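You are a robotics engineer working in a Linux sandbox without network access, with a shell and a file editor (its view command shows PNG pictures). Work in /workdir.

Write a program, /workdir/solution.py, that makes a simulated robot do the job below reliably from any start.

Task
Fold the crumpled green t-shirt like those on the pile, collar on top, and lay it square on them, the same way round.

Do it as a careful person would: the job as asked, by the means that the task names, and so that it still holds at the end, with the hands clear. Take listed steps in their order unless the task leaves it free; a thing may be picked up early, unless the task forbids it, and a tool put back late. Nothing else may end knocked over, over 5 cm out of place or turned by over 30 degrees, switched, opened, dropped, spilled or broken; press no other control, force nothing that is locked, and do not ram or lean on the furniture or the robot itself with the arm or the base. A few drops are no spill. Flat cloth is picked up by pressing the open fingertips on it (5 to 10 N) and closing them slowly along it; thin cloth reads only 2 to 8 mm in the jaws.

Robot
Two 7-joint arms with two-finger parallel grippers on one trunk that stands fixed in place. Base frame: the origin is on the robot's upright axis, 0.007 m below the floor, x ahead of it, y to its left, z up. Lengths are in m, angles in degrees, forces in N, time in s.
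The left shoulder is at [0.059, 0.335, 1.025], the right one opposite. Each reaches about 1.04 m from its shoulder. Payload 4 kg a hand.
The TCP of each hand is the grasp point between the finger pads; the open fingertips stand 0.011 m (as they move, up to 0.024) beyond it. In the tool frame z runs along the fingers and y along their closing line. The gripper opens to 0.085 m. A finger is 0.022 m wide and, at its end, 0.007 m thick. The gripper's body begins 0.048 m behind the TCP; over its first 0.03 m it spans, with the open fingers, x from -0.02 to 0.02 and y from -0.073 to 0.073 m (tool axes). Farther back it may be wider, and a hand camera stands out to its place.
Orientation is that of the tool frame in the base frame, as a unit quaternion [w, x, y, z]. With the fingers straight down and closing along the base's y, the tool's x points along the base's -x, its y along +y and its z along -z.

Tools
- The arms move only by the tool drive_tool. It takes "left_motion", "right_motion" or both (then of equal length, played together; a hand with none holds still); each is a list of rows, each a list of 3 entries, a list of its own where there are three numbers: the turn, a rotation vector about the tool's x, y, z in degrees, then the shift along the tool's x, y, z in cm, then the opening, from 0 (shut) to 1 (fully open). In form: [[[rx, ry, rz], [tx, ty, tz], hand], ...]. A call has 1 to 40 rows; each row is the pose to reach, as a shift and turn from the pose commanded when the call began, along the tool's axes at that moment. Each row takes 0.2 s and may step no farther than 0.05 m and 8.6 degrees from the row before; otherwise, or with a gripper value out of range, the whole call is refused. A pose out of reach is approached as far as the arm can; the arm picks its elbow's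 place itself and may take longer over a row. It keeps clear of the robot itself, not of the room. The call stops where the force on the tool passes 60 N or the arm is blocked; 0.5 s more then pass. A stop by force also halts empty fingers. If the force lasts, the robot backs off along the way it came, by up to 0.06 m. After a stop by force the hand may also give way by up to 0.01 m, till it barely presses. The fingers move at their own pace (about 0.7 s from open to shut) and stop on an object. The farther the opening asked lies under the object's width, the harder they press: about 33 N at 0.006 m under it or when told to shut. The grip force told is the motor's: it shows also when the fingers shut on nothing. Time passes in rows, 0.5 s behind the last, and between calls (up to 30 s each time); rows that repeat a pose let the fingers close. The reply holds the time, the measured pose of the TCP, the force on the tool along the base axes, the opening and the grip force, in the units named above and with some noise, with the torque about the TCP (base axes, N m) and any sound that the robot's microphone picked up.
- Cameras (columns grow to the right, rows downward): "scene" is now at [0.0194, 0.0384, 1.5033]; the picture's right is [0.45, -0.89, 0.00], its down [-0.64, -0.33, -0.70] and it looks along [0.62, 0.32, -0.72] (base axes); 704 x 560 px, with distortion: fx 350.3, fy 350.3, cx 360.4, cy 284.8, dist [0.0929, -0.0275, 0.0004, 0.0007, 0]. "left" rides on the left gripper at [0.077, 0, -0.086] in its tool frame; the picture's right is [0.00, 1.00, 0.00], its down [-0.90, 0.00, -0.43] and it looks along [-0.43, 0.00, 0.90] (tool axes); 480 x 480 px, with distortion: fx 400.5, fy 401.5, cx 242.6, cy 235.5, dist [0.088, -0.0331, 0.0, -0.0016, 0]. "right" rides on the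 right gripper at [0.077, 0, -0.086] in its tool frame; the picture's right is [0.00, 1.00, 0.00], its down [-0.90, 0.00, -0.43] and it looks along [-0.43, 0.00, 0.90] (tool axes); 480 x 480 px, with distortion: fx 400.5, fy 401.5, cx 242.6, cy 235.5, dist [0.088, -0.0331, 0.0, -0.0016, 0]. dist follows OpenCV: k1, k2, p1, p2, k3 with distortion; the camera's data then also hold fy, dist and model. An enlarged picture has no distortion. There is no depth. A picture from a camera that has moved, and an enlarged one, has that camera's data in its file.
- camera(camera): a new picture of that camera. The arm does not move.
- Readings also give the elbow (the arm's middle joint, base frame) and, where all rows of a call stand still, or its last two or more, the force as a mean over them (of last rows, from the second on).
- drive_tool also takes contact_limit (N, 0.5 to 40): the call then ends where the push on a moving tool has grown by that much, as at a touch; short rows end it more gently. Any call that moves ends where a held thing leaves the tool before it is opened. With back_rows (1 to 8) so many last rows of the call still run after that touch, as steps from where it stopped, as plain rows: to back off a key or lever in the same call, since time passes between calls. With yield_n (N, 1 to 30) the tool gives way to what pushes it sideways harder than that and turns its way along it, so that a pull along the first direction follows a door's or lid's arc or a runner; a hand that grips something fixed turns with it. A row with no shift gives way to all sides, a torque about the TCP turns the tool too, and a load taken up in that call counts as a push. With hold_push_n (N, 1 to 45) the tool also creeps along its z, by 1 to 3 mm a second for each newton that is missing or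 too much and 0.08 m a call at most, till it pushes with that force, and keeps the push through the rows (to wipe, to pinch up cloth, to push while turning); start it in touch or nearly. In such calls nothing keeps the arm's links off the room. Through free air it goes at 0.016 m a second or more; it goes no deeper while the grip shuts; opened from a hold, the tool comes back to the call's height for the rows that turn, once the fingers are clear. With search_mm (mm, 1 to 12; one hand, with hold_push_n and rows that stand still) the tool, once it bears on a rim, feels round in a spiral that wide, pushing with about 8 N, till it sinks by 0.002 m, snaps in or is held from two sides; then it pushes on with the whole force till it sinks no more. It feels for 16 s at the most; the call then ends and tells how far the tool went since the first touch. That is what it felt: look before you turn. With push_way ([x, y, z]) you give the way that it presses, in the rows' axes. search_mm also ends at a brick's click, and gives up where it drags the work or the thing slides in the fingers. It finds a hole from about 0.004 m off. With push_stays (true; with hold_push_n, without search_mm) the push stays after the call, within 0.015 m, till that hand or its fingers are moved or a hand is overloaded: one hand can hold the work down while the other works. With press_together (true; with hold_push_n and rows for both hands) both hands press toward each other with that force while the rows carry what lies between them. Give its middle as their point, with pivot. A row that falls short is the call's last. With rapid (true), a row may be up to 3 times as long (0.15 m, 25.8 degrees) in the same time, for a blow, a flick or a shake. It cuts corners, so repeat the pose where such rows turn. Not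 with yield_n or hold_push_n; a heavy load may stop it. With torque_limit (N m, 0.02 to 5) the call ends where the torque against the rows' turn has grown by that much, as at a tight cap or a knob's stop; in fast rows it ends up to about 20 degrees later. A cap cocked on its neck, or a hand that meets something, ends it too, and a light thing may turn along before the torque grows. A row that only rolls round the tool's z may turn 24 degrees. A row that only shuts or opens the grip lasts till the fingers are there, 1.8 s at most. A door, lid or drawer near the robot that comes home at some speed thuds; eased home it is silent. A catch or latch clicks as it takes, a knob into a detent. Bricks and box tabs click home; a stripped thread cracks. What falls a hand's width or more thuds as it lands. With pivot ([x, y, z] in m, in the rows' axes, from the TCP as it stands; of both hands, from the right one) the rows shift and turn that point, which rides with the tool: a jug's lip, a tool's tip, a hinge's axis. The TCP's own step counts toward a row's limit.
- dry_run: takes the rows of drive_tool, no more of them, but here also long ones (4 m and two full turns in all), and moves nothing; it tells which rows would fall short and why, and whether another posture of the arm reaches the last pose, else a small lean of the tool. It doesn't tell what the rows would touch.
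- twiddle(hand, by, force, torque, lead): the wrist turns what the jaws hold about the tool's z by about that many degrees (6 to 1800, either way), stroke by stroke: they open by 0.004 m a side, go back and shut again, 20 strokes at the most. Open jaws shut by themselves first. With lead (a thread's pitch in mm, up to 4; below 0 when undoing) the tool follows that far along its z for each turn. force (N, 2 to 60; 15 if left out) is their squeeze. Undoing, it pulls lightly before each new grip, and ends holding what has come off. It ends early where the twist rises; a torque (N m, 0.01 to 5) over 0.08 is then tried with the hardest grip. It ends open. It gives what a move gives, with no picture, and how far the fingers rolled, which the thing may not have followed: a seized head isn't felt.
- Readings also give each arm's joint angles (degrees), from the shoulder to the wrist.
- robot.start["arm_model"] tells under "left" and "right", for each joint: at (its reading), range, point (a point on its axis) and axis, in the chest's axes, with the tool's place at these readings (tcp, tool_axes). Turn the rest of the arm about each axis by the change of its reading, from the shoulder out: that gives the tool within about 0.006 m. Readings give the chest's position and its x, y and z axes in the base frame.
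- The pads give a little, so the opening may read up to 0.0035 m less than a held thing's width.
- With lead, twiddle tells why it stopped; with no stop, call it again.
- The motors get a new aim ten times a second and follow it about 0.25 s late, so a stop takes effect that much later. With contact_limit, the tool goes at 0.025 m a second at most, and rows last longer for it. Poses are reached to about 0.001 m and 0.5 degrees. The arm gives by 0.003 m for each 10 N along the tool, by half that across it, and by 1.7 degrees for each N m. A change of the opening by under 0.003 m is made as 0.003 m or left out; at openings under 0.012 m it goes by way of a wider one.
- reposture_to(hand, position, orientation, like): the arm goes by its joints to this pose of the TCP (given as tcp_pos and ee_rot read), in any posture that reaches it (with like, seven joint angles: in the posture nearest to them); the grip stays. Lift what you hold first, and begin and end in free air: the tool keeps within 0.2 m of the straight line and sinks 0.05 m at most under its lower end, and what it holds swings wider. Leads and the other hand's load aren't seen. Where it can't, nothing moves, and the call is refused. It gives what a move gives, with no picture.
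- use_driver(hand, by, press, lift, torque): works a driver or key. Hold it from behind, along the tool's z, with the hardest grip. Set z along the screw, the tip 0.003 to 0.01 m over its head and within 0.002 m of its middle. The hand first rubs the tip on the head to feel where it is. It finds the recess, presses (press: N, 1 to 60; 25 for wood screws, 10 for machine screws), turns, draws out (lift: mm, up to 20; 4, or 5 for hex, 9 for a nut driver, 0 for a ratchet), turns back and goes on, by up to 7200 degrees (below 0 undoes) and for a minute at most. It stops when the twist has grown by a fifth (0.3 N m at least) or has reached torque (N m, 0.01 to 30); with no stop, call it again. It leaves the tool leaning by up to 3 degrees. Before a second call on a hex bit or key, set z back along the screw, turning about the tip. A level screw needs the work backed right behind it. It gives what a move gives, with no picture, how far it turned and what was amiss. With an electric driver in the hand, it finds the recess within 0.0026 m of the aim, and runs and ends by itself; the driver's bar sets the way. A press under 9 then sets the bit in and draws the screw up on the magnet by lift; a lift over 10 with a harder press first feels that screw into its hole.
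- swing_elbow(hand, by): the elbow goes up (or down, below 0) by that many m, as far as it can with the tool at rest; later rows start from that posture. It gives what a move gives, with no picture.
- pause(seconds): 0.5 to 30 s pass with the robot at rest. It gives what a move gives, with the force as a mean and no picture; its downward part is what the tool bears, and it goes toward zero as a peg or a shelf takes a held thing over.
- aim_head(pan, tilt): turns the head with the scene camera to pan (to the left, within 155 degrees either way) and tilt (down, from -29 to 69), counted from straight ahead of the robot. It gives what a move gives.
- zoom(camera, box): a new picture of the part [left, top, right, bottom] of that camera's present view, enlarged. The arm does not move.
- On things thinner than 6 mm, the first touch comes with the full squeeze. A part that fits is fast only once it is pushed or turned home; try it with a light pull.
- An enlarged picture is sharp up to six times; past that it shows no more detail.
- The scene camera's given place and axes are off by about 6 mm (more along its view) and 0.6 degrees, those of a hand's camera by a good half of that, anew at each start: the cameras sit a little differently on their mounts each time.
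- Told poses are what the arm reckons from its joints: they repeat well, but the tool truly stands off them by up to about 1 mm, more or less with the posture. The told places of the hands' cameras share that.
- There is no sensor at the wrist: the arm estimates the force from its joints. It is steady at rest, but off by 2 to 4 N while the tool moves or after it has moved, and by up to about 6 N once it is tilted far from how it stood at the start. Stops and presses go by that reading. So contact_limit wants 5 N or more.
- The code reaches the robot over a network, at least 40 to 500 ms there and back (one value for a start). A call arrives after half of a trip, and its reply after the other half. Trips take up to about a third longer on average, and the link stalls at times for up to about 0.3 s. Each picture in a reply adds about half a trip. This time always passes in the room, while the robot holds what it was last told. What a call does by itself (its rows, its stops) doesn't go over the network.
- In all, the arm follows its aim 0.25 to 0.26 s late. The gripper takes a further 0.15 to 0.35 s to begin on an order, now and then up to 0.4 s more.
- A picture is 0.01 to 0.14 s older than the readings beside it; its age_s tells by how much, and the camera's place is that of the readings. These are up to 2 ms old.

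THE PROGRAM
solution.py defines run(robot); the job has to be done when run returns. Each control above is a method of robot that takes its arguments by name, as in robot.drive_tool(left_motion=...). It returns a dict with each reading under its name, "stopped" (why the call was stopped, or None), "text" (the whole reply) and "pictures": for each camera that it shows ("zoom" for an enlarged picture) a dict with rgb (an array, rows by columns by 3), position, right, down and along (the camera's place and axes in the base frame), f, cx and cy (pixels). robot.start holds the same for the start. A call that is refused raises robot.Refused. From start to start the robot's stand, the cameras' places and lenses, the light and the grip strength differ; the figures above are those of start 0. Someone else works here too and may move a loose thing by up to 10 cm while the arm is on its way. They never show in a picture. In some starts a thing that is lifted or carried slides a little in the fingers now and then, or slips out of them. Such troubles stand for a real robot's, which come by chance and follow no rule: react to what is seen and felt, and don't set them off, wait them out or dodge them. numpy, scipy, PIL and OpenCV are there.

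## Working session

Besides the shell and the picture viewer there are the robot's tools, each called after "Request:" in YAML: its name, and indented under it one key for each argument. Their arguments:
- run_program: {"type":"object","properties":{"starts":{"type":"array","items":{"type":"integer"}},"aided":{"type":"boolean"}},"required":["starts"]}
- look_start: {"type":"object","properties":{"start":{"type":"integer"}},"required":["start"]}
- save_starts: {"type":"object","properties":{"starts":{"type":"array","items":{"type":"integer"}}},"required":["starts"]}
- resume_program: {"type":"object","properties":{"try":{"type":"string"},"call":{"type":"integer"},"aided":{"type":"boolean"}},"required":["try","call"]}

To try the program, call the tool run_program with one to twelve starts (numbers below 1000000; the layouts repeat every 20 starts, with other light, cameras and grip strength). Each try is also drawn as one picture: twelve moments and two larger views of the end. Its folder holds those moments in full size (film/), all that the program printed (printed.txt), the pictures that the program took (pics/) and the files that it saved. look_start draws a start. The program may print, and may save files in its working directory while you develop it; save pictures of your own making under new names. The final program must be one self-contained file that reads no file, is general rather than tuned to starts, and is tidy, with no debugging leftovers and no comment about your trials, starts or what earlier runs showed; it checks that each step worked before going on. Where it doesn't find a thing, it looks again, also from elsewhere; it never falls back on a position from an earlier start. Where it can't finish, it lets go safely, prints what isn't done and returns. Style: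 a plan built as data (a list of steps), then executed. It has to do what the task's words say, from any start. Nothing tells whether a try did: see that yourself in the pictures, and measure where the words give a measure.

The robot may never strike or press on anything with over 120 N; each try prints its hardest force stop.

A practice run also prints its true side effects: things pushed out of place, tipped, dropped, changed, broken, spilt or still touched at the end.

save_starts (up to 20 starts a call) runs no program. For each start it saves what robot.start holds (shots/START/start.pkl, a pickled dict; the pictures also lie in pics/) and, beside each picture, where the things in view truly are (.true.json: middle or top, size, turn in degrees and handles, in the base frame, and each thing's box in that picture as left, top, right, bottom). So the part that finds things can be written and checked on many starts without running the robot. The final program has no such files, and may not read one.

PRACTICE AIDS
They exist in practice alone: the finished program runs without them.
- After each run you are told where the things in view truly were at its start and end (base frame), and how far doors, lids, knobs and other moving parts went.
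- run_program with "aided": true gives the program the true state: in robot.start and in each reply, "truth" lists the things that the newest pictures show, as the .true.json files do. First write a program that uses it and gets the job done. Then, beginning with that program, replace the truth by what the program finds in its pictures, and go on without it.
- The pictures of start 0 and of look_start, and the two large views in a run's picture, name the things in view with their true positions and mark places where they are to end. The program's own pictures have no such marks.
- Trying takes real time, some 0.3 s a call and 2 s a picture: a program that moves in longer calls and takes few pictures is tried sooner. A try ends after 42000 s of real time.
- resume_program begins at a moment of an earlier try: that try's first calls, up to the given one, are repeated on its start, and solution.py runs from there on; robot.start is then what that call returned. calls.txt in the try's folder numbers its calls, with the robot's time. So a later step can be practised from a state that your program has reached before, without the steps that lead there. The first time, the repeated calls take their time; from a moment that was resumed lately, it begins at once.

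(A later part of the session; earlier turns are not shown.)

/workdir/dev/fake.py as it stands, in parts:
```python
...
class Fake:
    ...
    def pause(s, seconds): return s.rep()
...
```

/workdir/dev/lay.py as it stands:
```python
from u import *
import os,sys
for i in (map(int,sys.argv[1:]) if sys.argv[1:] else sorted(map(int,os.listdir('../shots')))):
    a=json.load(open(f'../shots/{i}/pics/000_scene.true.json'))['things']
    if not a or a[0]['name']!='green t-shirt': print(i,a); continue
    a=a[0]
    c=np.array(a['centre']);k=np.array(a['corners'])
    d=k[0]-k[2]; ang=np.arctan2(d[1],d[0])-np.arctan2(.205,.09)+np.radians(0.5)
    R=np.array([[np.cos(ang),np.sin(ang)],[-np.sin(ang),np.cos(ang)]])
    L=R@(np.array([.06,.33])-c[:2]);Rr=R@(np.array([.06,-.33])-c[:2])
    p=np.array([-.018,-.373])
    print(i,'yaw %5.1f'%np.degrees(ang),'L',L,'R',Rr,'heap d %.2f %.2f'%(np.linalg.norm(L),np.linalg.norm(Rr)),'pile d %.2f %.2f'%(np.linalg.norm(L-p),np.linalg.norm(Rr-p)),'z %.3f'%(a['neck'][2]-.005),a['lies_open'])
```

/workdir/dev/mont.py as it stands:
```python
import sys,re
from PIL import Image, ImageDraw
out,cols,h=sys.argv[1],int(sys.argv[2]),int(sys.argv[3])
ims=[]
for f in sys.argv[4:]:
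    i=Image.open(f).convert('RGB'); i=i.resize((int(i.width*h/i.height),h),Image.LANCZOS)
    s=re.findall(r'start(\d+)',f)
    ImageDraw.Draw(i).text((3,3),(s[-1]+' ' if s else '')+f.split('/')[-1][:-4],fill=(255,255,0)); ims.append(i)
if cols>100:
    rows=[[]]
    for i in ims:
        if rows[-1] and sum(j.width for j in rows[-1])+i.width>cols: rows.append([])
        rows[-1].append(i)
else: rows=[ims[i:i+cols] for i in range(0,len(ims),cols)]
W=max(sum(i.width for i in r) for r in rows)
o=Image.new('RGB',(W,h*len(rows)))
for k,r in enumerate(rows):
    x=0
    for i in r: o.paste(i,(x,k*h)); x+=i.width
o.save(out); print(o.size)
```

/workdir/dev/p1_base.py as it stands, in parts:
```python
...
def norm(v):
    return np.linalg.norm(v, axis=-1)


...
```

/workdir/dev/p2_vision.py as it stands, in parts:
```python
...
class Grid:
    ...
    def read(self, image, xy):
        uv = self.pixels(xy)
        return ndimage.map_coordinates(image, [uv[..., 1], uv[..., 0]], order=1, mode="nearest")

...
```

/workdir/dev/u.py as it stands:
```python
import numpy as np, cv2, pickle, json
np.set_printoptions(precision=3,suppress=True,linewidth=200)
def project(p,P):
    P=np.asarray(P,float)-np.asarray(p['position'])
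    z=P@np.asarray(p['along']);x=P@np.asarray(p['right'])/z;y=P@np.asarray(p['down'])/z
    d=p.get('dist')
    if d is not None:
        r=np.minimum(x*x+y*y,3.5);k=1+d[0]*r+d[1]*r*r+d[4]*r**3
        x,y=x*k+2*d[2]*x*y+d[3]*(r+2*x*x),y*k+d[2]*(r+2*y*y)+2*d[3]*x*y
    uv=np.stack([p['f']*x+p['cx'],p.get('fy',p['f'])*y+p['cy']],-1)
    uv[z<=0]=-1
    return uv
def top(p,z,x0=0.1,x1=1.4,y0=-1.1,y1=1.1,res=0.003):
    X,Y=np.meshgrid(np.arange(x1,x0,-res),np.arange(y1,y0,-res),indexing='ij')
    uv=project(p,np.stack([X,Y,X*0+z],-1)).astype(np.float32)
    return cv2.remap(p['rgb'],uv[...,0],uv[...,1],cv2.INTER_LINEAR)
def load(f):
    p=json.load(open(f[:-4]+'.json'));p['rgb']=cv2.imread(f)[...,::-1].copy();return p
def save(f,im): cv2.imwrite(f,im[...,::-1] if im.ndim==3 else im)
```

View /tmp/m.png

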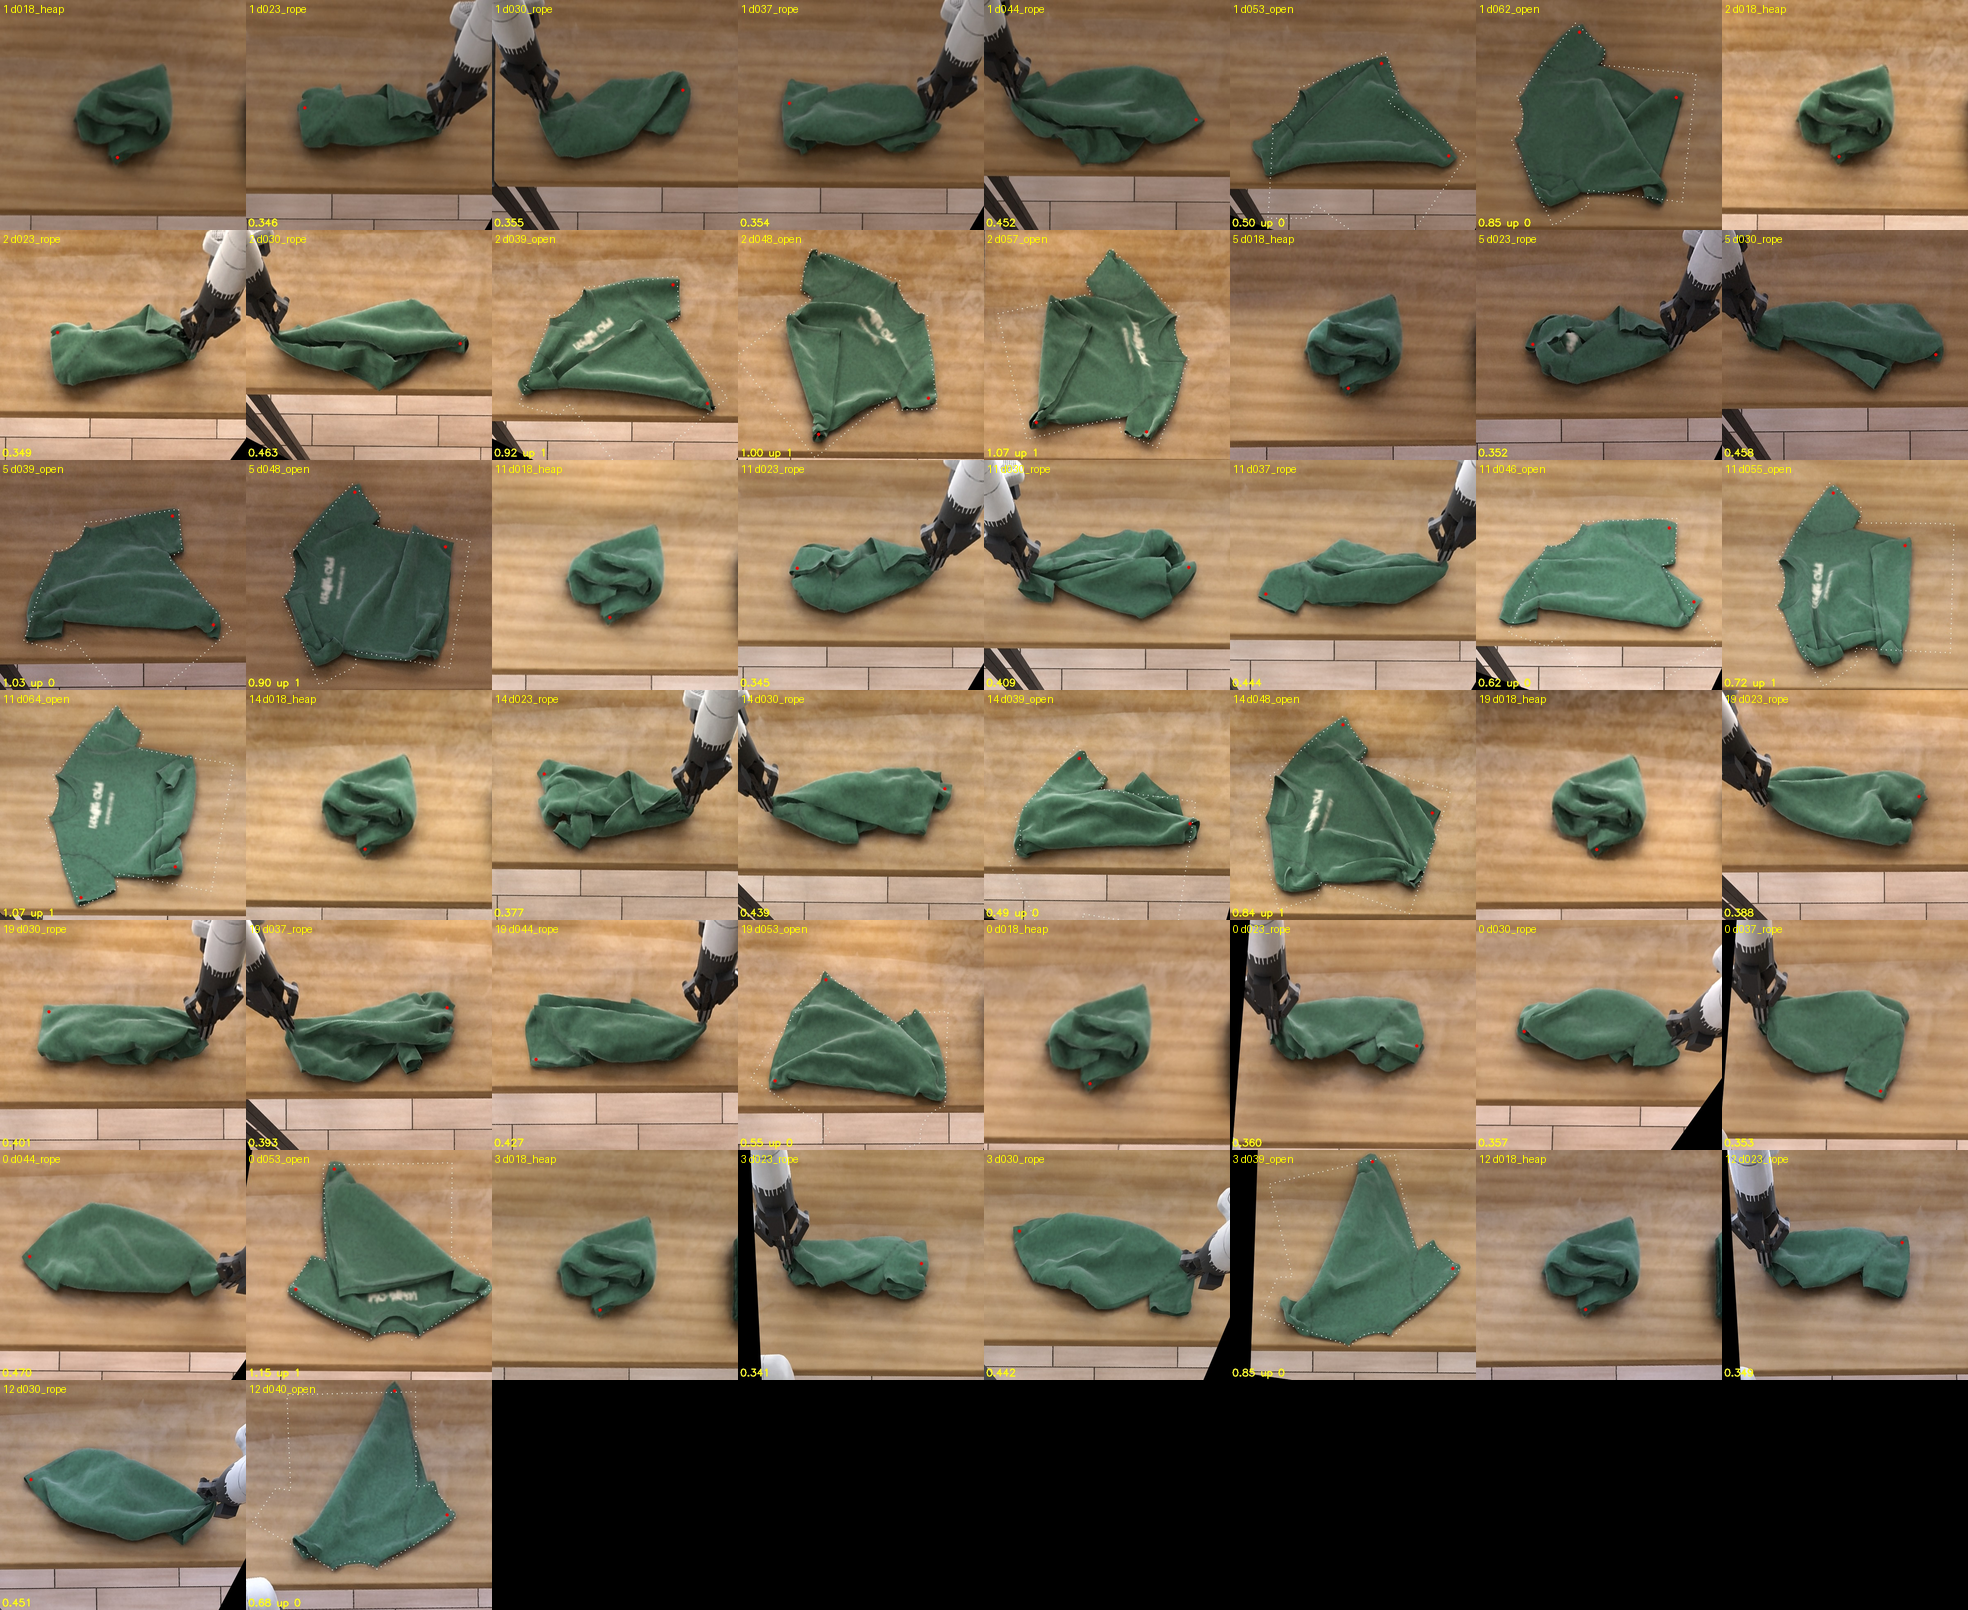

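```bash
cd /workdir; grep -n -i "stretch\|taut\|sep" dev/e4.py dev/e3.py | head; grep -h -i "stretch\|taut\|^sep" runs/00[67]_start{1,2,5,14}/log.txt | head -50 | cut -c1-150; python dev/mont.py /tmp/m.png 1900 250 runs/008_start{1,19,3,14}/d*_air.jpg; for n in 1 3 7 16 27 14 15 19 107 108; do python dev/lay.py $n; done
```

```text
dev/e4.py:25:def spread(b, sep, length, side=None):
dev/e4.py:32:        e = mids + SIDE[h] * d * sep / 2; w = mids + SIDE[h] * d * 0.2
dev/e4.py:39:    P = lambda off, z: {h: Pose(at(m + SIDE[h] * d * sep / 2 + n * off, b.z + z), now[h].heading + turn, np.zeros(2), 0.) for h in HANDS}
dev/e4.py:65:    for idx, sep, length in (((2, 3), 0.39, 0.32), ((0, 1), 0.235, 0.38)):
dev/e4.py:69:        s = spread(b, sep, length)
(1872, 750)Traceback (most recent call last):
  File "/workdir/dev/lay.py", line 4, in <module>
    a=json.load(open(f'../shots/{i}/pics/000_scene.true.json'))['things']
                ~~~~^^^^^^^^^^^^^^^^^^^^^^^^^^^^^^^^^^^^^^^^^^
FileNotFoundError: [Errno 2] No such file or directory: '../shots/1/pics/000_scene.true.json'
Traceback (most recent call last):
  File "/workdir/dev/lay.py", line 4, in <module>
    a=json.load(open(f'../shots/{i}/pics/000_scene.true.json'))['things']
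                ~~~~^^^^^^^^^^^^^^^^^^^^^^^^^^^^^^^^^^^^^^^^^^
FileNotFoundError: [Errno 2] No such file or directory: '../shots/3/pics/000_scene.true.json'
Traceback (most recent call last):
  File "/workdir/dev/lay.py", line 4, in <module>
    a=json.load(open(f'../shots/{i}/pics/000_scene.true.json'))['things']
                ~~~~^^^^^^^^^^^^^^^^^^^^^^^^^^^^^^^^^^^^^^^^^^
FileNotFoundError: [Errno 2] No such file or directory: '../shots/7/pics/000_scene.true.json'
Traceback (most recent call last):
  File "/workdir/dev/lay.py", line 4, in <module>
    a=json.load(open(f'../shots/{i}/pics/000_scene.true.json'))['things']
                ~~~~^^^^^^^^^^^^^^^^^^^^^^^^^^^^^^^^^^^^^^^^^^
FileNotFoundError: [Errno 2] No such file or directory: '../shots/16/pics/000_scene.true.json'
Traceback (most recent call last):
  File "/workdir/dev/lay.py", line 4, in <module>
    a=json.load(open(f'../shots/{i}/pics/000_scene.true.json'))['things']
                ~~~~^^^^^^^^^^^^^^^^^^^^^^^^^^^^^^^^^^^^^^^^^^
FileNotFoundError: [Errno 2] No such file or directory: '../shots/27/pics/000_scene.true.json'
Traceback (most recent call last):
  File "/workdir/dev/lay.py", line 4, in <module>
    a=json.load(open(f'../shots/{i}/pics/000_scene.true.json'))['things']
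                ~~~~^^^^^^^^^^^^^^^^^^^^^^^^^^^^^^^^^^^^^^^^^^
FileNotFoundError: [Errno 2] No such file or directory: '../shots/14/pics/000_scene.true.json'
Traceback (most recent call last):
  File "/workdir/dev/lay.py", line 4, in <module>
    a=json.load(open(f'../shots/{i}/pics/000_scene.true.json'))['things']
                ~~~~^^^^^^^^^^^^^^^^^^^^^^^^^^^^^^^^^^^^^^^^^^
FileNotFoundError: [Errno 2] No such file or directory: '../shots/15/pics/000_scene.true.json'
Traceback (most recent call last):
  File "/workdir/dev/lay.py", line 4, in <module>
    a=json.load(open(f'../shots/{i}/pics/000_scene.true.json'))['things']
                ~~~~^^^^^^^^^^^^^^^^^^^^^^^^^^^^^^^^^^^^^^^^^^
FileNotFoundError: [Errno 2] No such file or directory: '../shots/19/pics/000_scene.true.json'
Traceback (most recent call last):
  File "/workdir/dev/lay.py", line 4, in <module>
    a=json.load(open(f'../shots/{i}/pics/000_scene.true.json'))['things']
                ~~~~^^^^^^^^^^^^^^^^^^^^^^^^^^^^^^^^^^^^^^^^^^
FileNotFoundError: [Errno 2] No such file or directory: '../shots/107/pics/000_scene.true.json'
Traceback (most recent call last):
  File "/workdir/dev/lay.py", line 4, in <module>
    a=json.load(open(f'../shots/{i}/pics/000_scene.true.json'))['things']
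                ~~~~^^^^^^^^^^^^^^^^^^^^^^^^^^^^^^^^^^^^^^^^^^
FileNotFoundError: [Errno 2] No such file or directory: '../shots/108/pics/000_scene.true.json'
```

View /tmp/m.png

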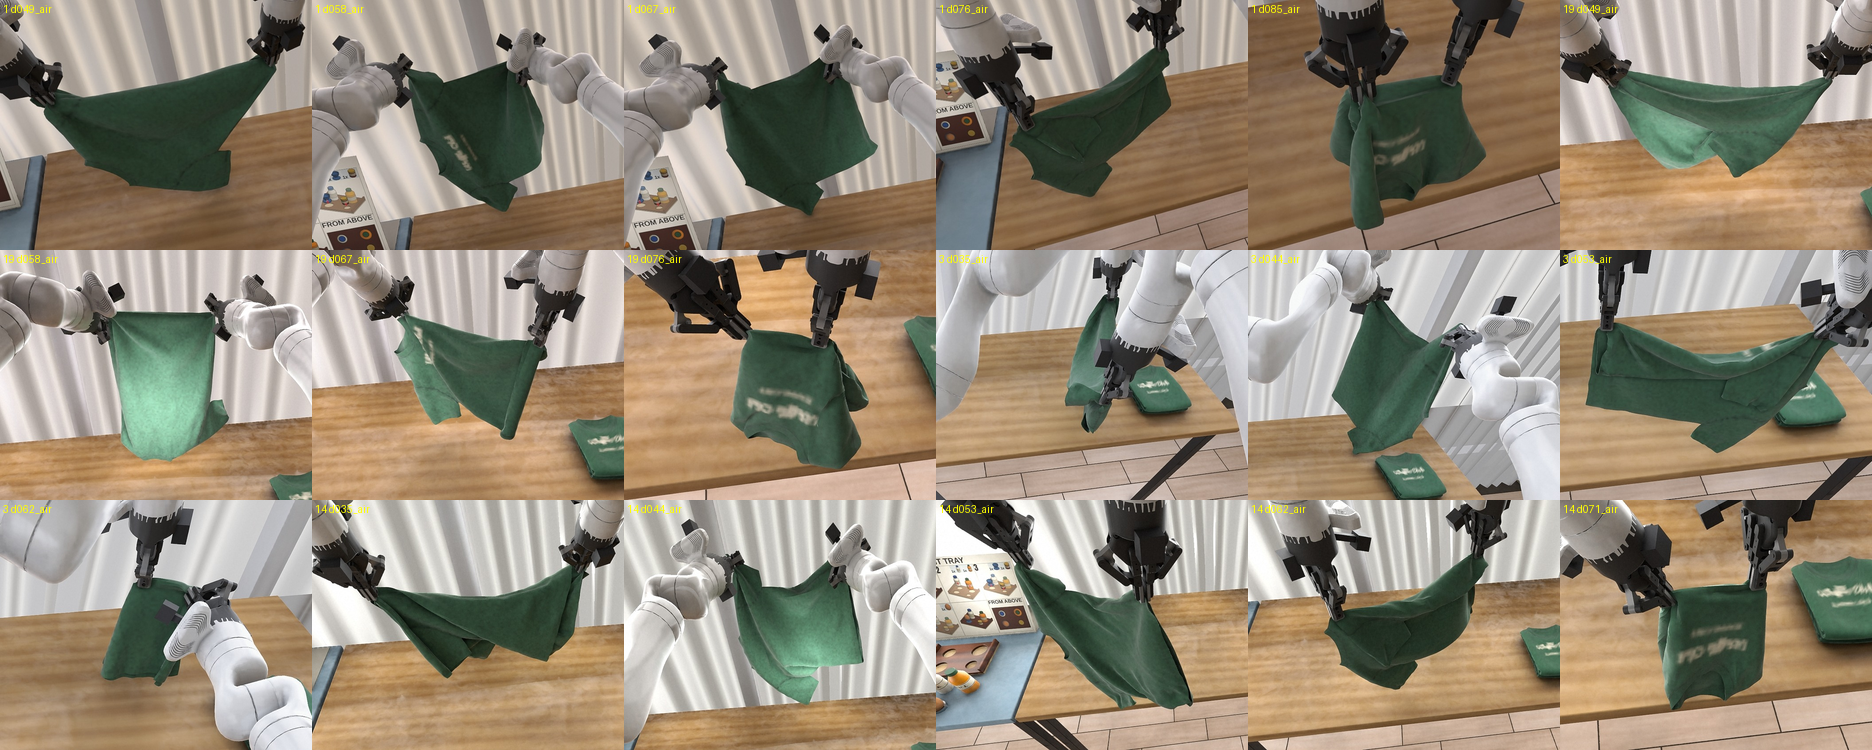

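```bash
cd /workdir/dev; for n in 1 13 3 0 7 107 16 27 14 15 19 108; do python lay.py $n; done; sed -n 25,45p e3.py; grep -A2 "drive_tool rows [1-5] " ../runs/006_start14/log.txt | tail -42 | cut -c1-130; ls ../runs/007_start1
```

```text
1 yaw  -2.4 L [-0.661  0.632] R [-0.633 -0.027] heap d 0.91 0.63 pile d 1.19 0.71 z 0.736 0.21
13 yaw   2.9 L [-0.616  0.622] R [-0.65  -0.037] heap d 0.88 0.65 pile d 1.16 0.72 z 0.740 0.21
3 yaw  50.8 L [-0.41  0.45] R [-0.921  0.033] heap d 0.61 0.92 pile d 0.91 0.99 z 0.743 0.21
0 yaw  47.7 L [-0.411  0.483] R [-0.899  0.038] heap d 0.63 0.90 pile d 0.94 0.97 z 0.745 0.21
7 yaw  40.3 L [-0.459  0.609] R [-0.886  0.106] heap d 0.76 0.89 pile d 1.08 0.99 z 0.730 0.21
107 yaw  40.3 L [-0.459  0.609] R [-0.886  0.106] heap d 0.76 0.89 pile d 1.08 0.99 z 0.732 0.21
16 yaw  40.4 L [-0.472  0.501] R [-0.899 -0.002] heap d 0.69 0.90 pile d 0.98 0.96 z 0.741 0.21
27 yaw  40.4 L [-0.459  0.31 ] R [-0.887 -0.193] heap d 0.55 0.91 pile d 0.81 0.89 z 0.737 0.21
14 yaw   0.5 L [-0.643  0.405] R [-0.649 -0.255] heap d 0.76 0.70 pile d 1.00 0.64 z 0.747 0.21
15 yaw   4.0 L [-0.759  0.385] R [-0.805 -0.274] heap d 0.85 0.85 pile d 1.06 0.79 z 0.733 0.21
19 yaw   4.3 L [-0.674  0.354] R [-0.724 -0.304] heap d 0.76 0.79 pile d 0.98 0.71 z 0.746 0.21
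108 yaw   6.2 L [-0.591  0.529] R [-0.662 -0.128] heap d 0.79 0.67 pile d 1.07 0.69 z 0.745 0.21
            arms.move({h: shifted(p, d * UP)})
        arms.move({h: shifted(p, .02 * UP)})
        m = arms.measured(h, 0); D["tips"].append((tuple(m), zoom_at(arms, wide, m.tip[None], 45)))
    # rolled
    arms.move({h: shifted(arms.pose[h], 0.01 * UP, heading=arms.pose[h].heading + 60 * SIDE[h]) for h in HANDS}, speed=0.45)
    for h in HANDS:
        m = arms.measured(h, 0); D["tips"].append((tuple(m), zoom_at(arms, wide, m.tip[None], 45)))
    # grip timing
    p = arms.pose["left"]
    arms.move({"left": p._replace(gap=0.04)})
    arms.move(*[{"left": shifted(p, 0.001 * UP * (i + 1), gap=g)} for i, g in enumerate([.03, .02, .01, 0])])
    arms.move({"left": shifted(p, 0.008 * UP, gap=0.04)})
    arms.move({h: shifted(arms.pose[h], .5 * UP, heading=float(azimuth(h, spots[h]))) for h in HANDS}, speed=0.3)
    h = min(HANDS, key=lambda h: norm(ARM_AXIS[h] - pile))
    q = pile + 0.04 * unit(ARM_AXIS[h] - pile)
    p = within_reach(h, Pose(at(q, 0.83), float(azimuth(h, q)), np.zeros(2), 0.))
    arms.move({OTHER[h]: arms.park_pose(OTHER[h])}, speed=.45, swing=True)
    arms.move({h: shifted(p, .1 * UP)}, {h: p}, speed=.45, swing=True)
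    arms.move({h: shifted(p, -.08 * UP)}, speed=0.025, contact_limit=5)
    arms.move({h: shifted(p, .1 * UP)}, {h: arms.park_pose(h)}, speed=.45, swing=True)
    DUMP("cal", D)
#8 t=25 drive_tool rows 1 real 1 sim 0.9  
      l [0.592 0.285 0.75 ] hd -5 ln 0 w 0.0000 F [1.9, 1.1, -2.0] g 27.7 j [-5, 50, -16, 87, 17, 46, -13]
      truth [[0.672, -0.058, 0.751], [0.681, 0.001, 0.751], [0.663, -0.037, 0.772], [0.742, -0.068, 0.751]] [0.74, -0.005, 0.752] 
#9 t=26 drive_tool rows 1 real 1 sim 0.9  
      l [0.592 0.285 0.749] hd -5 ln 0 w 0.0000 F [0.6, 1.4, 1.6] g 27.3 j [-5, 50, -16, 87, 17, 46, -13]
      truth [[0.672, -0.058, 0.751], [0.681, 0.001, 0.751], [0.663, -0.037, 0.772], [0.742, -0.068, 0.751]] [0.74, -0.005, 0.752] 
#10 t=27 drive_tool rows 1 real 1 sim 0.9  
      l [0.592 0.285 0.749] hd -5 ln 0 w 0.0000 F [-1.8, 2.0, 8.2] g 27.2 j [-5, 50, -17, 87, 17, 46, -13]
      truth [[0.672, -0.058, 0.751], [0.681, 0.001, 0.751], [0.663, -0.037, 0.772], [0.742, -0.068, 0.751]] [0.74, -0.005, 0.752] 
#11 t=28 drive_tool rows 1 real 1 sim 0.9  
      l [0.591 0.285 0.763] hd -5 ln 0 w 0.0000 F [1.8, 1.6, -1.7] g 27.3 j [-5, 48, -17, 86, 17, 48, -13]
      truth [[0.672, -0.058, 0.751], [0.681, 0.001, 0.751], [0.663, -0.037, 0.772], [0.742, -0.068, 0.751]] [0.74, -0.005, 0.752] 
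--
#14 t=33 drive_tool rows 1 real 2 sim 1.7  
      r [ 0.571 -0.194  0.752] hd 14 ln 0 w 0.0000 F [0.4, -0.6, 0.7] g 26.9 j [4, 49, -19, 88, 20, 46, -16]
      truth [[0.672, -0.058, 0.751], [0.681, 0.001, 0.751], [0.663, -0.037, 0.772], [0.742, -0.068, 0.751]] [0.74, -0.005, 0.752] 
#15 t=34 drive_tool rows 1 real 1 sim 0.9  
      r [ 0.571 -0.196  0.749] hd 14 ln 0 w 0.0000 F [-0.1, 0.1, 0.6] g 26.8 j [4, 49, -19, 88, 20, 46, -16]
      truth [[0.672, -0.058, 0.751], [0.681, 0.001, 0.751], [0.663, -0.037, 0.772], [0.742, -0.068, 0.751]] [0.74, -0.005, 0.752] 
#16 t=35 drive_tool rows 1 real 1 sim 0.8  
      r [ 0.571 -0.196  0.749] hd 14 ln 0 w 0.0000 F [0.2, -1.5, 3.8] g 26.3 j [4, 49, -19, 88, 20, 46, -16]
      truth [[0.672, -0.058, 0.751], [0.681, 0.001, 0.751], [0.663, -0.037, 0.772], [0.742, -0.068, 0.751]] [0.74, -0.005, 0.752] 
#17 t=36 drive_tool rows 1 real 1 sim 0.9  
      r [ 0.571 -0.196  0.749] hd 15 ln 0 w 0.0000 F [-3.1, -3.9, 11.5] g 26.6 j [4, 50, -19, 88, 20, 46, -16]
      truth [[0.672, -0.058, 0.751], [0.681, 0.001, 0.751], [0.663, -0.037, 0.772], [0.742, -0.068, 0.751]] [0.74, -0.005, 0.752] 
#18 t=36 drive_tool rows 1 real 1 sim 0.9  
      r [ 0.57  -0.194  0.762] hd 14 ln 1 w 0.0000 F [-0.3, 0.8, 0.5] g 26.8 j [3, 48, -20, 87, 19, 48, -15]
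      truth [[0.672, -0.058, 0.751], [0.681, 0.001, 0.751], [0.663, -0.037, 0.772], [0.742, -0.068, 0.751]] [0.74, -0.005, 0.752] 
--
#20 t=38 drive_tool rows 5 real 2 sim 2.0 {'rapid': True} 
      l [0.592 0.285 0.78 ] hd 55 ln 0 w 0.0000 F [1.7, 1.4, -1.0] g 27.1 j [5, 45, 0, 86, 1, 48, -60]
      r [ 0.571 -0.195  0.781] hd -45 ln 0 w 0.0000 F [0.6, -0.8, 0.0] g 26.9 j [13, 44, -3, 88, 3, 48, -62]
--
#23 t=40 drive_tool rows 1 real 1 sim 1.9  
      l [0.592 0.284 0.779] hd 55 ln 0 w 0.0400 F [0.8, 0.8, -1.9] g 0.0 j [4, 45, -1, 86, 0, 48, -60]
      truth [[0.672, -0.058, 0.751], [0.681, 0.001, 0.751], [0.663, -0.037, 0.772], [0.742, -0.068, 0.751]] [0.74, -0.005, 0.752] 
#24 t=42 drive_tool rows 4 real 1 sim 1.5  
      l [0.591 0.285 0.783] hd 55 ln 1 w 0.0000 F [1.9, 0.4, -2.7] g 26.5 j [5, 45, 0, 86, 1, 50, -60]
      truth [[0.672, -0.058, 0.751], [0.681, 0.001, 0.751], [0.663, -0.037, 0.772], [0.742, -0.068, 0.751]] [0.74, -0.005, 0.752] 
#25 t=43 drive_tool rows 1 real 1 sim 1.4  
      l [0.592 0.285 0.787] hd 55 ln 0 w 0.0400 F [0.3, 0.4, -2.1] g 0.0 j [5, 44, 0, 86, 1, 50, -60]
      truth [[0.672, -0.058, 0.751], [0.681, 0.001, 0.751], [0.663, -0.037, 0.772], [0.742, -0.068, 0.751]] [0.74, -0.005, 0.752] 
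calls.txt
d018_heap.jpg
d024_rope.jpg
d032_rope.jpg
d037_air.jpg
d041_spread.jpg
d046_air.jpg
d050_spread.jpg
d055_air.jpg
d059_spread.jpg
film
film.png
k041_spread.pkl
k050_spread.pkl
k059_spread.pkl
log.txt
pics
printed.txt
solution.py
```

```bash
cd /workdir; python dev/mont.py /tmp/m.png 1900 270 $(for n in 1 2 5 10 13 14 15 19 0 3 12 7; do ls runs/007_start$n/d*_spread.jpg | tail -n +2; done); grep -h -i -B1 -A1 "sep\|stretch" runs/005_start{14,5}/log.txt | head -40 | cut -c1-140
```

```text
(1628, 540)ls: cannot access 'runs/007_start0/d*_spread.jpg': No such file or directory
ls: cannot access 'runs/007_start3/d*_spread.jpg': No such file or directory
ls: cannot access 'runs/007_start12/d*_spread.jpg': No such file or directory
grep: runs/005_start14/log.txt: No such file or directory
grep: runs/005_start5/log.txt: No such file or directory
```

View /tmp/m.png

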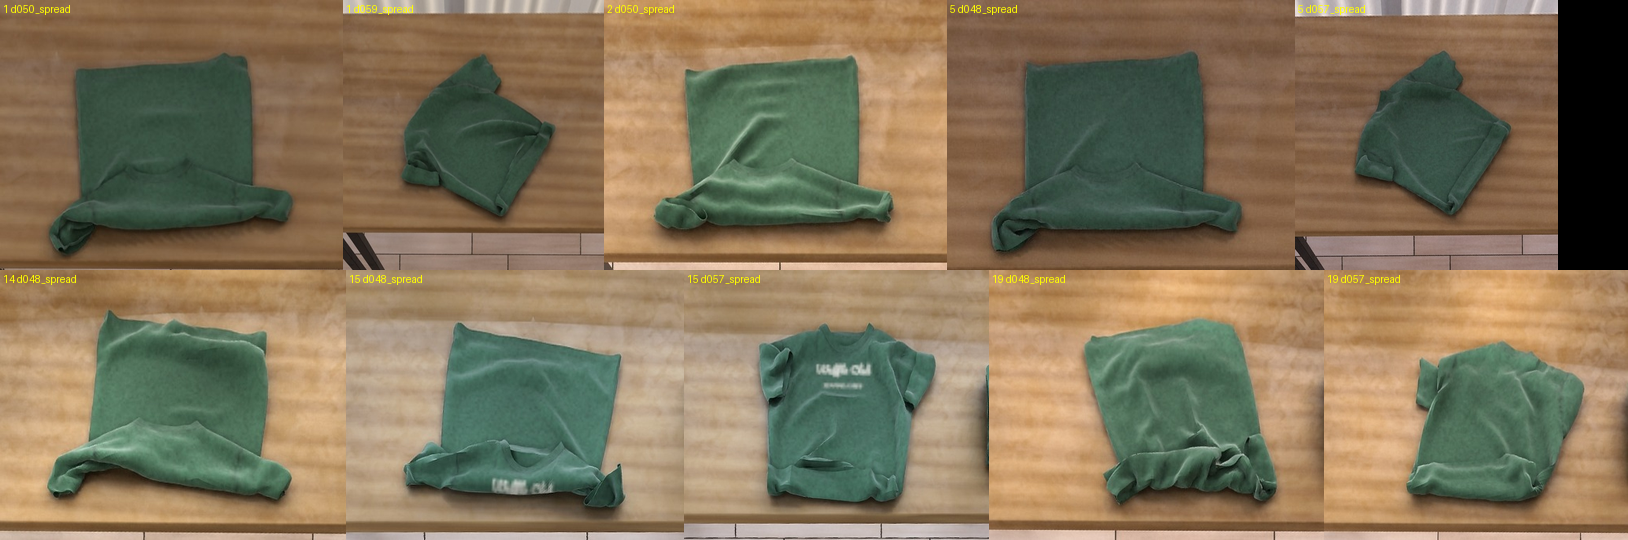

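```bash
cd /workdir; cat > solution.py <<'E'
import time
def run(robot):
    a = time.time()
    for _ in range(3): robot.pause(seconds=10)
    print("wall", round(a % 1000), round(time.time() % 1000))
E
```

```text
(no output)
```

Request:
resume_program:
  try: "009_start1"
  call: 3

```text
start 1: the program ran to its end; ended at 48 s after 3 calls; force stops 0; side effects: none; picture: runs/010_start1/film.png
truly, at the start (base frame, m): green t-shirt middle [0.694, -0.329, 0.768], its own corners (two of the hem, then the upper outer ends) [[0.66, -0.316, 0.74], [0.672, -0.258, 0.74], [0.651, -0.295, 0.762], [0.729, -0.33, 0.74]], the middle of its top edge [0.73, -0.267, 0.741], 21% lying open
truly, at the end (base frame, m): green t-shirt middle [0.694, -0.329, 0.768], its own corners (two of the hem, then the upper outer ends) [[0.66, -0.316, 0.74], [0.672, -0.258, 0.74], [0.651, -0.295, 0.762], [0.729, -0.33, 0.74]], the middle of its top edge [0.73, -0.267, 0.741], 21% lying open
wall 925 942
```

Request:
resume_program:
  try: "009_start2"
  call: 3

```text
start 2: the program ran to its end; ended at 49 s after 3 calls; force stops 0; side effects: none; picture: runs/011_start2/film.png
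truly, at the start (base frame, m): green t-shirt middle [0.687, -0.322, 0.76], its own corners (two of the hem, then the upper outer ends) [[0.652, -0.309, 0.732], [0.664, -0.251, 0.732], [0.644, -0.288, 0.753], [0.721, -0.322, 0.732]], the middle of its top edge [0.723, -0.259, 0.733], 21% lying open
truly, at the end (base frame, m): green t-shirt middle [0.687, -0.322, 0.76], its own corners (two of the hem, then the upper outer ends) [[0.652, -0.309, 0.732], [0.664, -0.251, 0.732], [0.644, -0.288, 0.753], [0.721, -0.322, 0.732]], the middle of its top edge [0.723, -0.259, 0.733], 21% lying open
wall 969 985
```

```bash
cd /workdir; python - <<'E'
import re,numpy as np
np.set_printoptions(precision=3,suppress=True,linewidth=200)
for n in (1,5,14,19,3,12,2):
    L=open(f'runs/008_start{n}/log.txt').read().split('\n')
    e=[i for i,l in enumerate(L) if l.startswith('strip')][0]
    b=max(i for i in range(e) if L[i].startswith('plan'))
    seg=L[b:e]
    tips=[np.array(re.search(r'\[(.*?)\]',l).group(1).split(),float) for l in seg if re.match(r'\s+[lr] \[',l)]
    tips=np.array(tips).reshape(-1,2,3)
    tr=[np.array(re.findall(r'-?\d+\.\d+',l)[:15],float).reshape(5,3) for l in seg if 'truth' in l]
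    air,end=tips[-4],tips[-3]
    d=(end.mean(0)-air.mean(0))[:2]; a=(end[0]-end[1])[:2]; a/=np.linalg.norm(a); nn=np.array([-a[1],a[0]])
    if (tr[1][4,:2]-end[0,:2])@nn>0: nn=-nn
    print(n,L[0][:60],'sep pinch %.3f air %.3f'%(np.linalg.norm(tips[2][0]-tips[2][1]),np.linalg.norm(air[0]-air[1])))
    for nm,h,t in (('air',air,tr[0]),('end',end,tr[1])):
        r=t-h.mean(0); print('  ',nm,'along',r[:,:2]@a,'across',r[:,:2]@nn,'z',r[:,2])
E
```

```text
1 {'facing': 0, 'sharp': 0, 'cgap': 0.04, 'hgap': 0.05, 'inset sep pinch 0.362 air 0.369
   air along [-0.203 -0.209  0.122  0.13   0.211] across [ 0.017 -0.011 -0.022  0.035 -0.008] z [-0.044 -0.21  -0.328 -0.127 -0.078]
   end along [-0.201 -0.205  0.123  0.117  0.21 ] across [-0.048 -0.069  0.034 -0.106 -0.078] z [-0.005 -0.006 -0.003 -0.003 -0.006]
5 {'facing': 0, 'sharp': 2, 'cgap': 0.03, 'hgap': 0.05, 'inset sep pinch 0.327 air 0.332
   air along [-0.167 -0.214  0.099  0.104  0.196] across [-0.    -0.015 -0.016  0.024 -0.01 ] z [-0.005 -0.209 -0.326 -0.14  -0.078]
   end along [-0.167 -0.218  0.09   0.103  0.197] across [-0.003 -0.092  0.025 -0.122 -0.081] z [ 0.007 -0.005  0.001 -0.002 -0.005]
14 {'facing': 0, 'sharp': 0, 'cgap': 0.03, 'hgap': 0.05, 'inset sep pinch 0.354 air 0.359
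   air along [-0.194 -0.2    0.088  0.124  0.2  ] across [ 0.002 -0.044 -0.02   0.028 -0.01 ] z [-0.015 -0.187 -0.322 -0.155 -0.083]
   end along [-0.197 -0.201  0.088  0.126  0.206] across [-0.024 -0.141  0.015 -0.108 -0.084] z [-0.003 -0.005 -0.002 -0.002 -0.005]
19 {'facing': -2, 'sharp': 2, 'cgap': 0.03, 'hgap': 0.04, 'inse sep pinch 0.354 air 0.357
   air along [-0.12  -0.157  0.113  0.12   0.185] across [-0.056  0.028  0.031 -0.025 -0.004] z [-0.221 -0.036 -0.158 -0.307 -0.07 ]
   end along [-0.169 -0.15   0.109  0.114  0.193] across [-0.135 -0.025 -0.099  0.008 -0.063] z [ 0.005 -0.006 -0.004 -0.008 -0.002]
3 {'facing': -2, 'sharp': 0, 'cgap': 0.04, 'hgap': 0.04, 'inse sep pinch 0.356 air 0.363
   air along [ 0.21   0.189 -0.145 -0.116 -0.204] across [0.    0.026 0.036 0.016 0.01 ] z [-0.197 -0.073 -0.153 -0.31  -0.065]
   end along [ 0.211  0.185 -0.156 -0.114 -0.206] across [-0.064 -0.069 -0.092  0.049 -0.073] z [-0.002  0.001  0.001  0.005 -0.002]
12 {'facing': 0, 'sharp': 2, 'cgap': 0.03, 'hgap': 0.05, 'inset sep pinch 0.359 air 0.362
   air along [ 0.155  0.171 -0.152 -0.125 -0.209] across [ 0.042  0.022  0.02  -0.025  0.001] z [-0.217 -0.085 -0.158 -0.327 -0.082]
   end along [ 0.173  0.178 -0.161 -0.115 -0.22 ] across [-0.048 -0.088 -0.107 -0.011 -0.081] z [-0.002  0.005  0.009 -0.001 -0.002]
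2 {'facing': -2, 'sharp': 2, 'cgap': 0.04, 'hgap': 0.04, 'inse sep pinch 0.332 air 0.339
   air along [ 0.031  0.194 -0.123 -0.09  -0.194] across [-0.018  0.03   0.028 -0.017 -0.006] z [-0.149 -0.047 -0.141 -0.315 -0.08 ]
   end along [ 0.037  0.189 -0.125 -0.09  -0.192] across [-0.149 -0.031 -0.111  0.025 -0.079] z [ 0.004 -0.002  0.008 -0.003 -0.004]
```

```bash
cd /workdir; python - <<'E'
import re,glob
for n in (1,2,5,10,11,13,14,19,0,3,12,7):
    L=open(f'runs/008_start{n}/log.txt').read().split('\n'); o=[]
    for i,l in enumerate(L):
        if 'hold_push' in l:
            t=[]
            for x in L[i+1:i+3]:
                m=re.search(r'ln (\d+) w ([\d.]+) F .* g ([\d.]+)',x)
                if m: t.append('%s/%.1f/%.0f'%(m.group(1),1000*float(m.group(2)),float(m.group(3))))
            o.append('+'.join(t))
    print(n,' '.join(o))
E
grep -B14 -m1 Traceback runs/008_start0/log.txt | cut -c1-170;  grep -B6 -m1 Traceback runs/008_start{7,13}/log.txt | cut -c20-190; python dev/mont.py /tmp/m.png 4 300 runs/008_start{7,10,13}/d*heap.jpg
```

```text
1 1/7.2/13 2/3.6/20 1/4.3/20 1/4.0/20 0/3.6/20 24/4.7/5+1/4.0/19 49/4.0/5+9/3.2/20 0/4.0/20+0/4.3/20 13/5.0/13+19/3.2/20 18/3.2/20
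2 0/4.4/35 1/2.9/35 0/3.2/34 28/4.4/35+9/3.6/35 1/4.0/35+1/3.6/35 1/3.2/35+0/4.8/9 0/6.0/14+0/4.4/6 37/4.0/12+6/4.8/21 0/0.0/28
5 1/3.9/38 0/2.8/38 0/2.8/38 33/3.9/11+0/2.8/38 51/2.8/38+15/3.6/12 0/3.6/15+0/4.5/38 36/3.6/8+12/5.9/23 0/4.5/37
10 7/0.0/26 
11 0/3.9/26 0/2.7/26 0/2.3/26 0/3.5/26 27/4.3/6+0/3.9/26 45/3.5/26+12/3.5/26 0/3.5/26+0/6.6/10
13 11/0.0/22
14 0/3.5/10 0/4.8/5 0/3.8/7 3/3.2/34+0/3.5/6 46/3.5/34+0/3.8/11 0/3.5/11+0/3.8/8 6/4.5/34+37/4.5/33 0/6.7/14
19 1/4.4/11 7/4.4/39 0/3.2/40 13/2.0/40 0/2.8/40 0/3.6/40+39/2.4/40 52/3.6/9+18/3.2/39 21/4.4/40+51/4.0/40 24/6.4/19
0 0/3.2/33 37/2.9/32 0/4.0/32 12/2.9/32 0/3.2/33 6/1.1/33+31/2.9/8
3 0/3.5/36 52/2.9/37 0/2.9/36 3/4.0/36+37/2.9/37 0/3.3/12+18/4.0/9 18/3.5/37+42/3.3/10 0/2.0/37
12 1/4.1/35 73/40.3/0 0/3.2/35 6/3.2/34+34/4.1/10 0/2.3/8+9/4.1/10 9/6.1/17+46/4.1/35 3/5.2/5
7 37/0.0/14
#54 t=146 drive_tool rows 18 real 9 sim 6.0 {'rapid': True} 
      l [0.762 0.59  0.765] hd 20 ln 6 w 0.0400 F [-0.2, -1.4, -0.8] g 0.1 j [-21, 73, -5, 26, 5, 74, -1]
      r [0.498 0.432 0.768] hd 60 ln 30 w 0.0400 F [2.6, 1.6, 0.5] g 0.1 j [56, 76, -19, 29, 22, 46, -7]
      err mm {'l': array([-2.,  1., -2.]), 'r': array([ 0., -2., -4.])}
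#55 t=148 drive_tool rows 3 real 13 sim 2.1  
      l [0.765 0.588 0.747] hd 20 ln 6 w 0.0400 F [0.3, -0.3, 0.4] g 0.1 j [-21, 76, -5, 24, 5, 75, -1]
      r [0.497 0.434 0.752] hd 60 ln 30 w 0.0400 F [3.1, 2.0, 1.9] g 0.5 j [56, 78, -18, 28, 22, 45, -7]
#56 t=154 drive_tool rows 3 real 66 sim 6.1 {'hold_push_n': 6.5} 
      l [0.767 0.587 0.749] hd 20 ln 6 w 0.0011 F [0.6, -2.5, 6.6] g 32.8 j [-21, 76, -5, 24, 5, 75, -1]
      r [0.503 0.438 0.754] hd 60 ln 31 w 0.0029 F [3.7, 0.4, 8.8] g 7.6 j [57, 79, -19, 25, 22, 47, -6]
      err mm {'l': array([ 3., -2.,  1.]), 'r': array([5., 4., 1.])}
#57 t=158 drive_tool rows 26 real 42 sim 4.0  stopped in row 16 (left hand): the held thing left the tool; the comma
      l [0.953 0.391 1.128] hd 42 ln 50 w 0.0000 F [1.3, -0.3, 1.0] g 23.7 j [-3, 52, 0, 29, 2, 50, -39]
      r [0.772 0.162 1.128] hd 82 ln 47 w 0.0029 F [1.5, 1.7, -0.1] g 6.5 j [24, 51, -29, 31, 17, 54, 45]
Traceback (most recent call last):
.txt-      l [0.959 0.168 0.758] hd -10 ln 37 w 0.0400 F [-1.5, -1.7, -0.8] g 0.1 j [8, 79, -9, 27, 12, 38, -4]
.txt-#20 t=52 drive_tool rows 3 real 15 sim 2.1  
.txt-      l [0.96  0.169 0.74 ] hd -10 ln 36 w 0.0400 F [-2.7, -0.5, -1.4] g 0.0 j [8, 81, -9, 26, 12, 37, -4]
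.txt-#21 t=54 drive_tool rows 3 real 24 sim 2.4 {'hold_push_n': 6.5} 
.txt-      l [0.966 0.169 0.739] hd -10 ln 37 w 0.0000 F [-4.9, 0.7, 5.0] g 14.0 j [8, 82, -9, 22, 12, 39, -3]
.txt-      err mm {'l': array([ 5., -2., -0.]), 'r': array([-2.,  2., -1.])}
.txt:Traceback (most recent call last):

g.txt-#19 t=51 drive_tool rows 11 real 3 sim 4.9 {'rapid': True} 
g.txt-      r [ 0.836 -0.326  0.763] hd 0 ln 10 w 0.0403 F [-1.4, -0.6, -3.3] g 0.1 j [-2, 75, -11, 24, 11, 71, -3]
g.txt-#20 t=52 drive_tool rows 3 real 1 sim 1.4  
g.txt-      r [ 0.834 -0.326  0.744] hd 0 ln 10 w 0.0403 F [0.0, 0.2, 0.8] g 0.0 j [-2, 75, -10, 27, 11, 68, -3]
g.txt-#21 t=55 drive_tool rows 3 real 2 sim 2.5 {'hold_push_n': 6.5} 
g.txt-      r [ 0.837 -0.325  0.744] hd 0 ln 11 w 0.0000 F [-1.4, 0.8, 5.5] g 21.9 j [-2, 76, -11, 25, 11, 69, -3]
g.txt:Traceback (most recent call last):
(963, 300)
```

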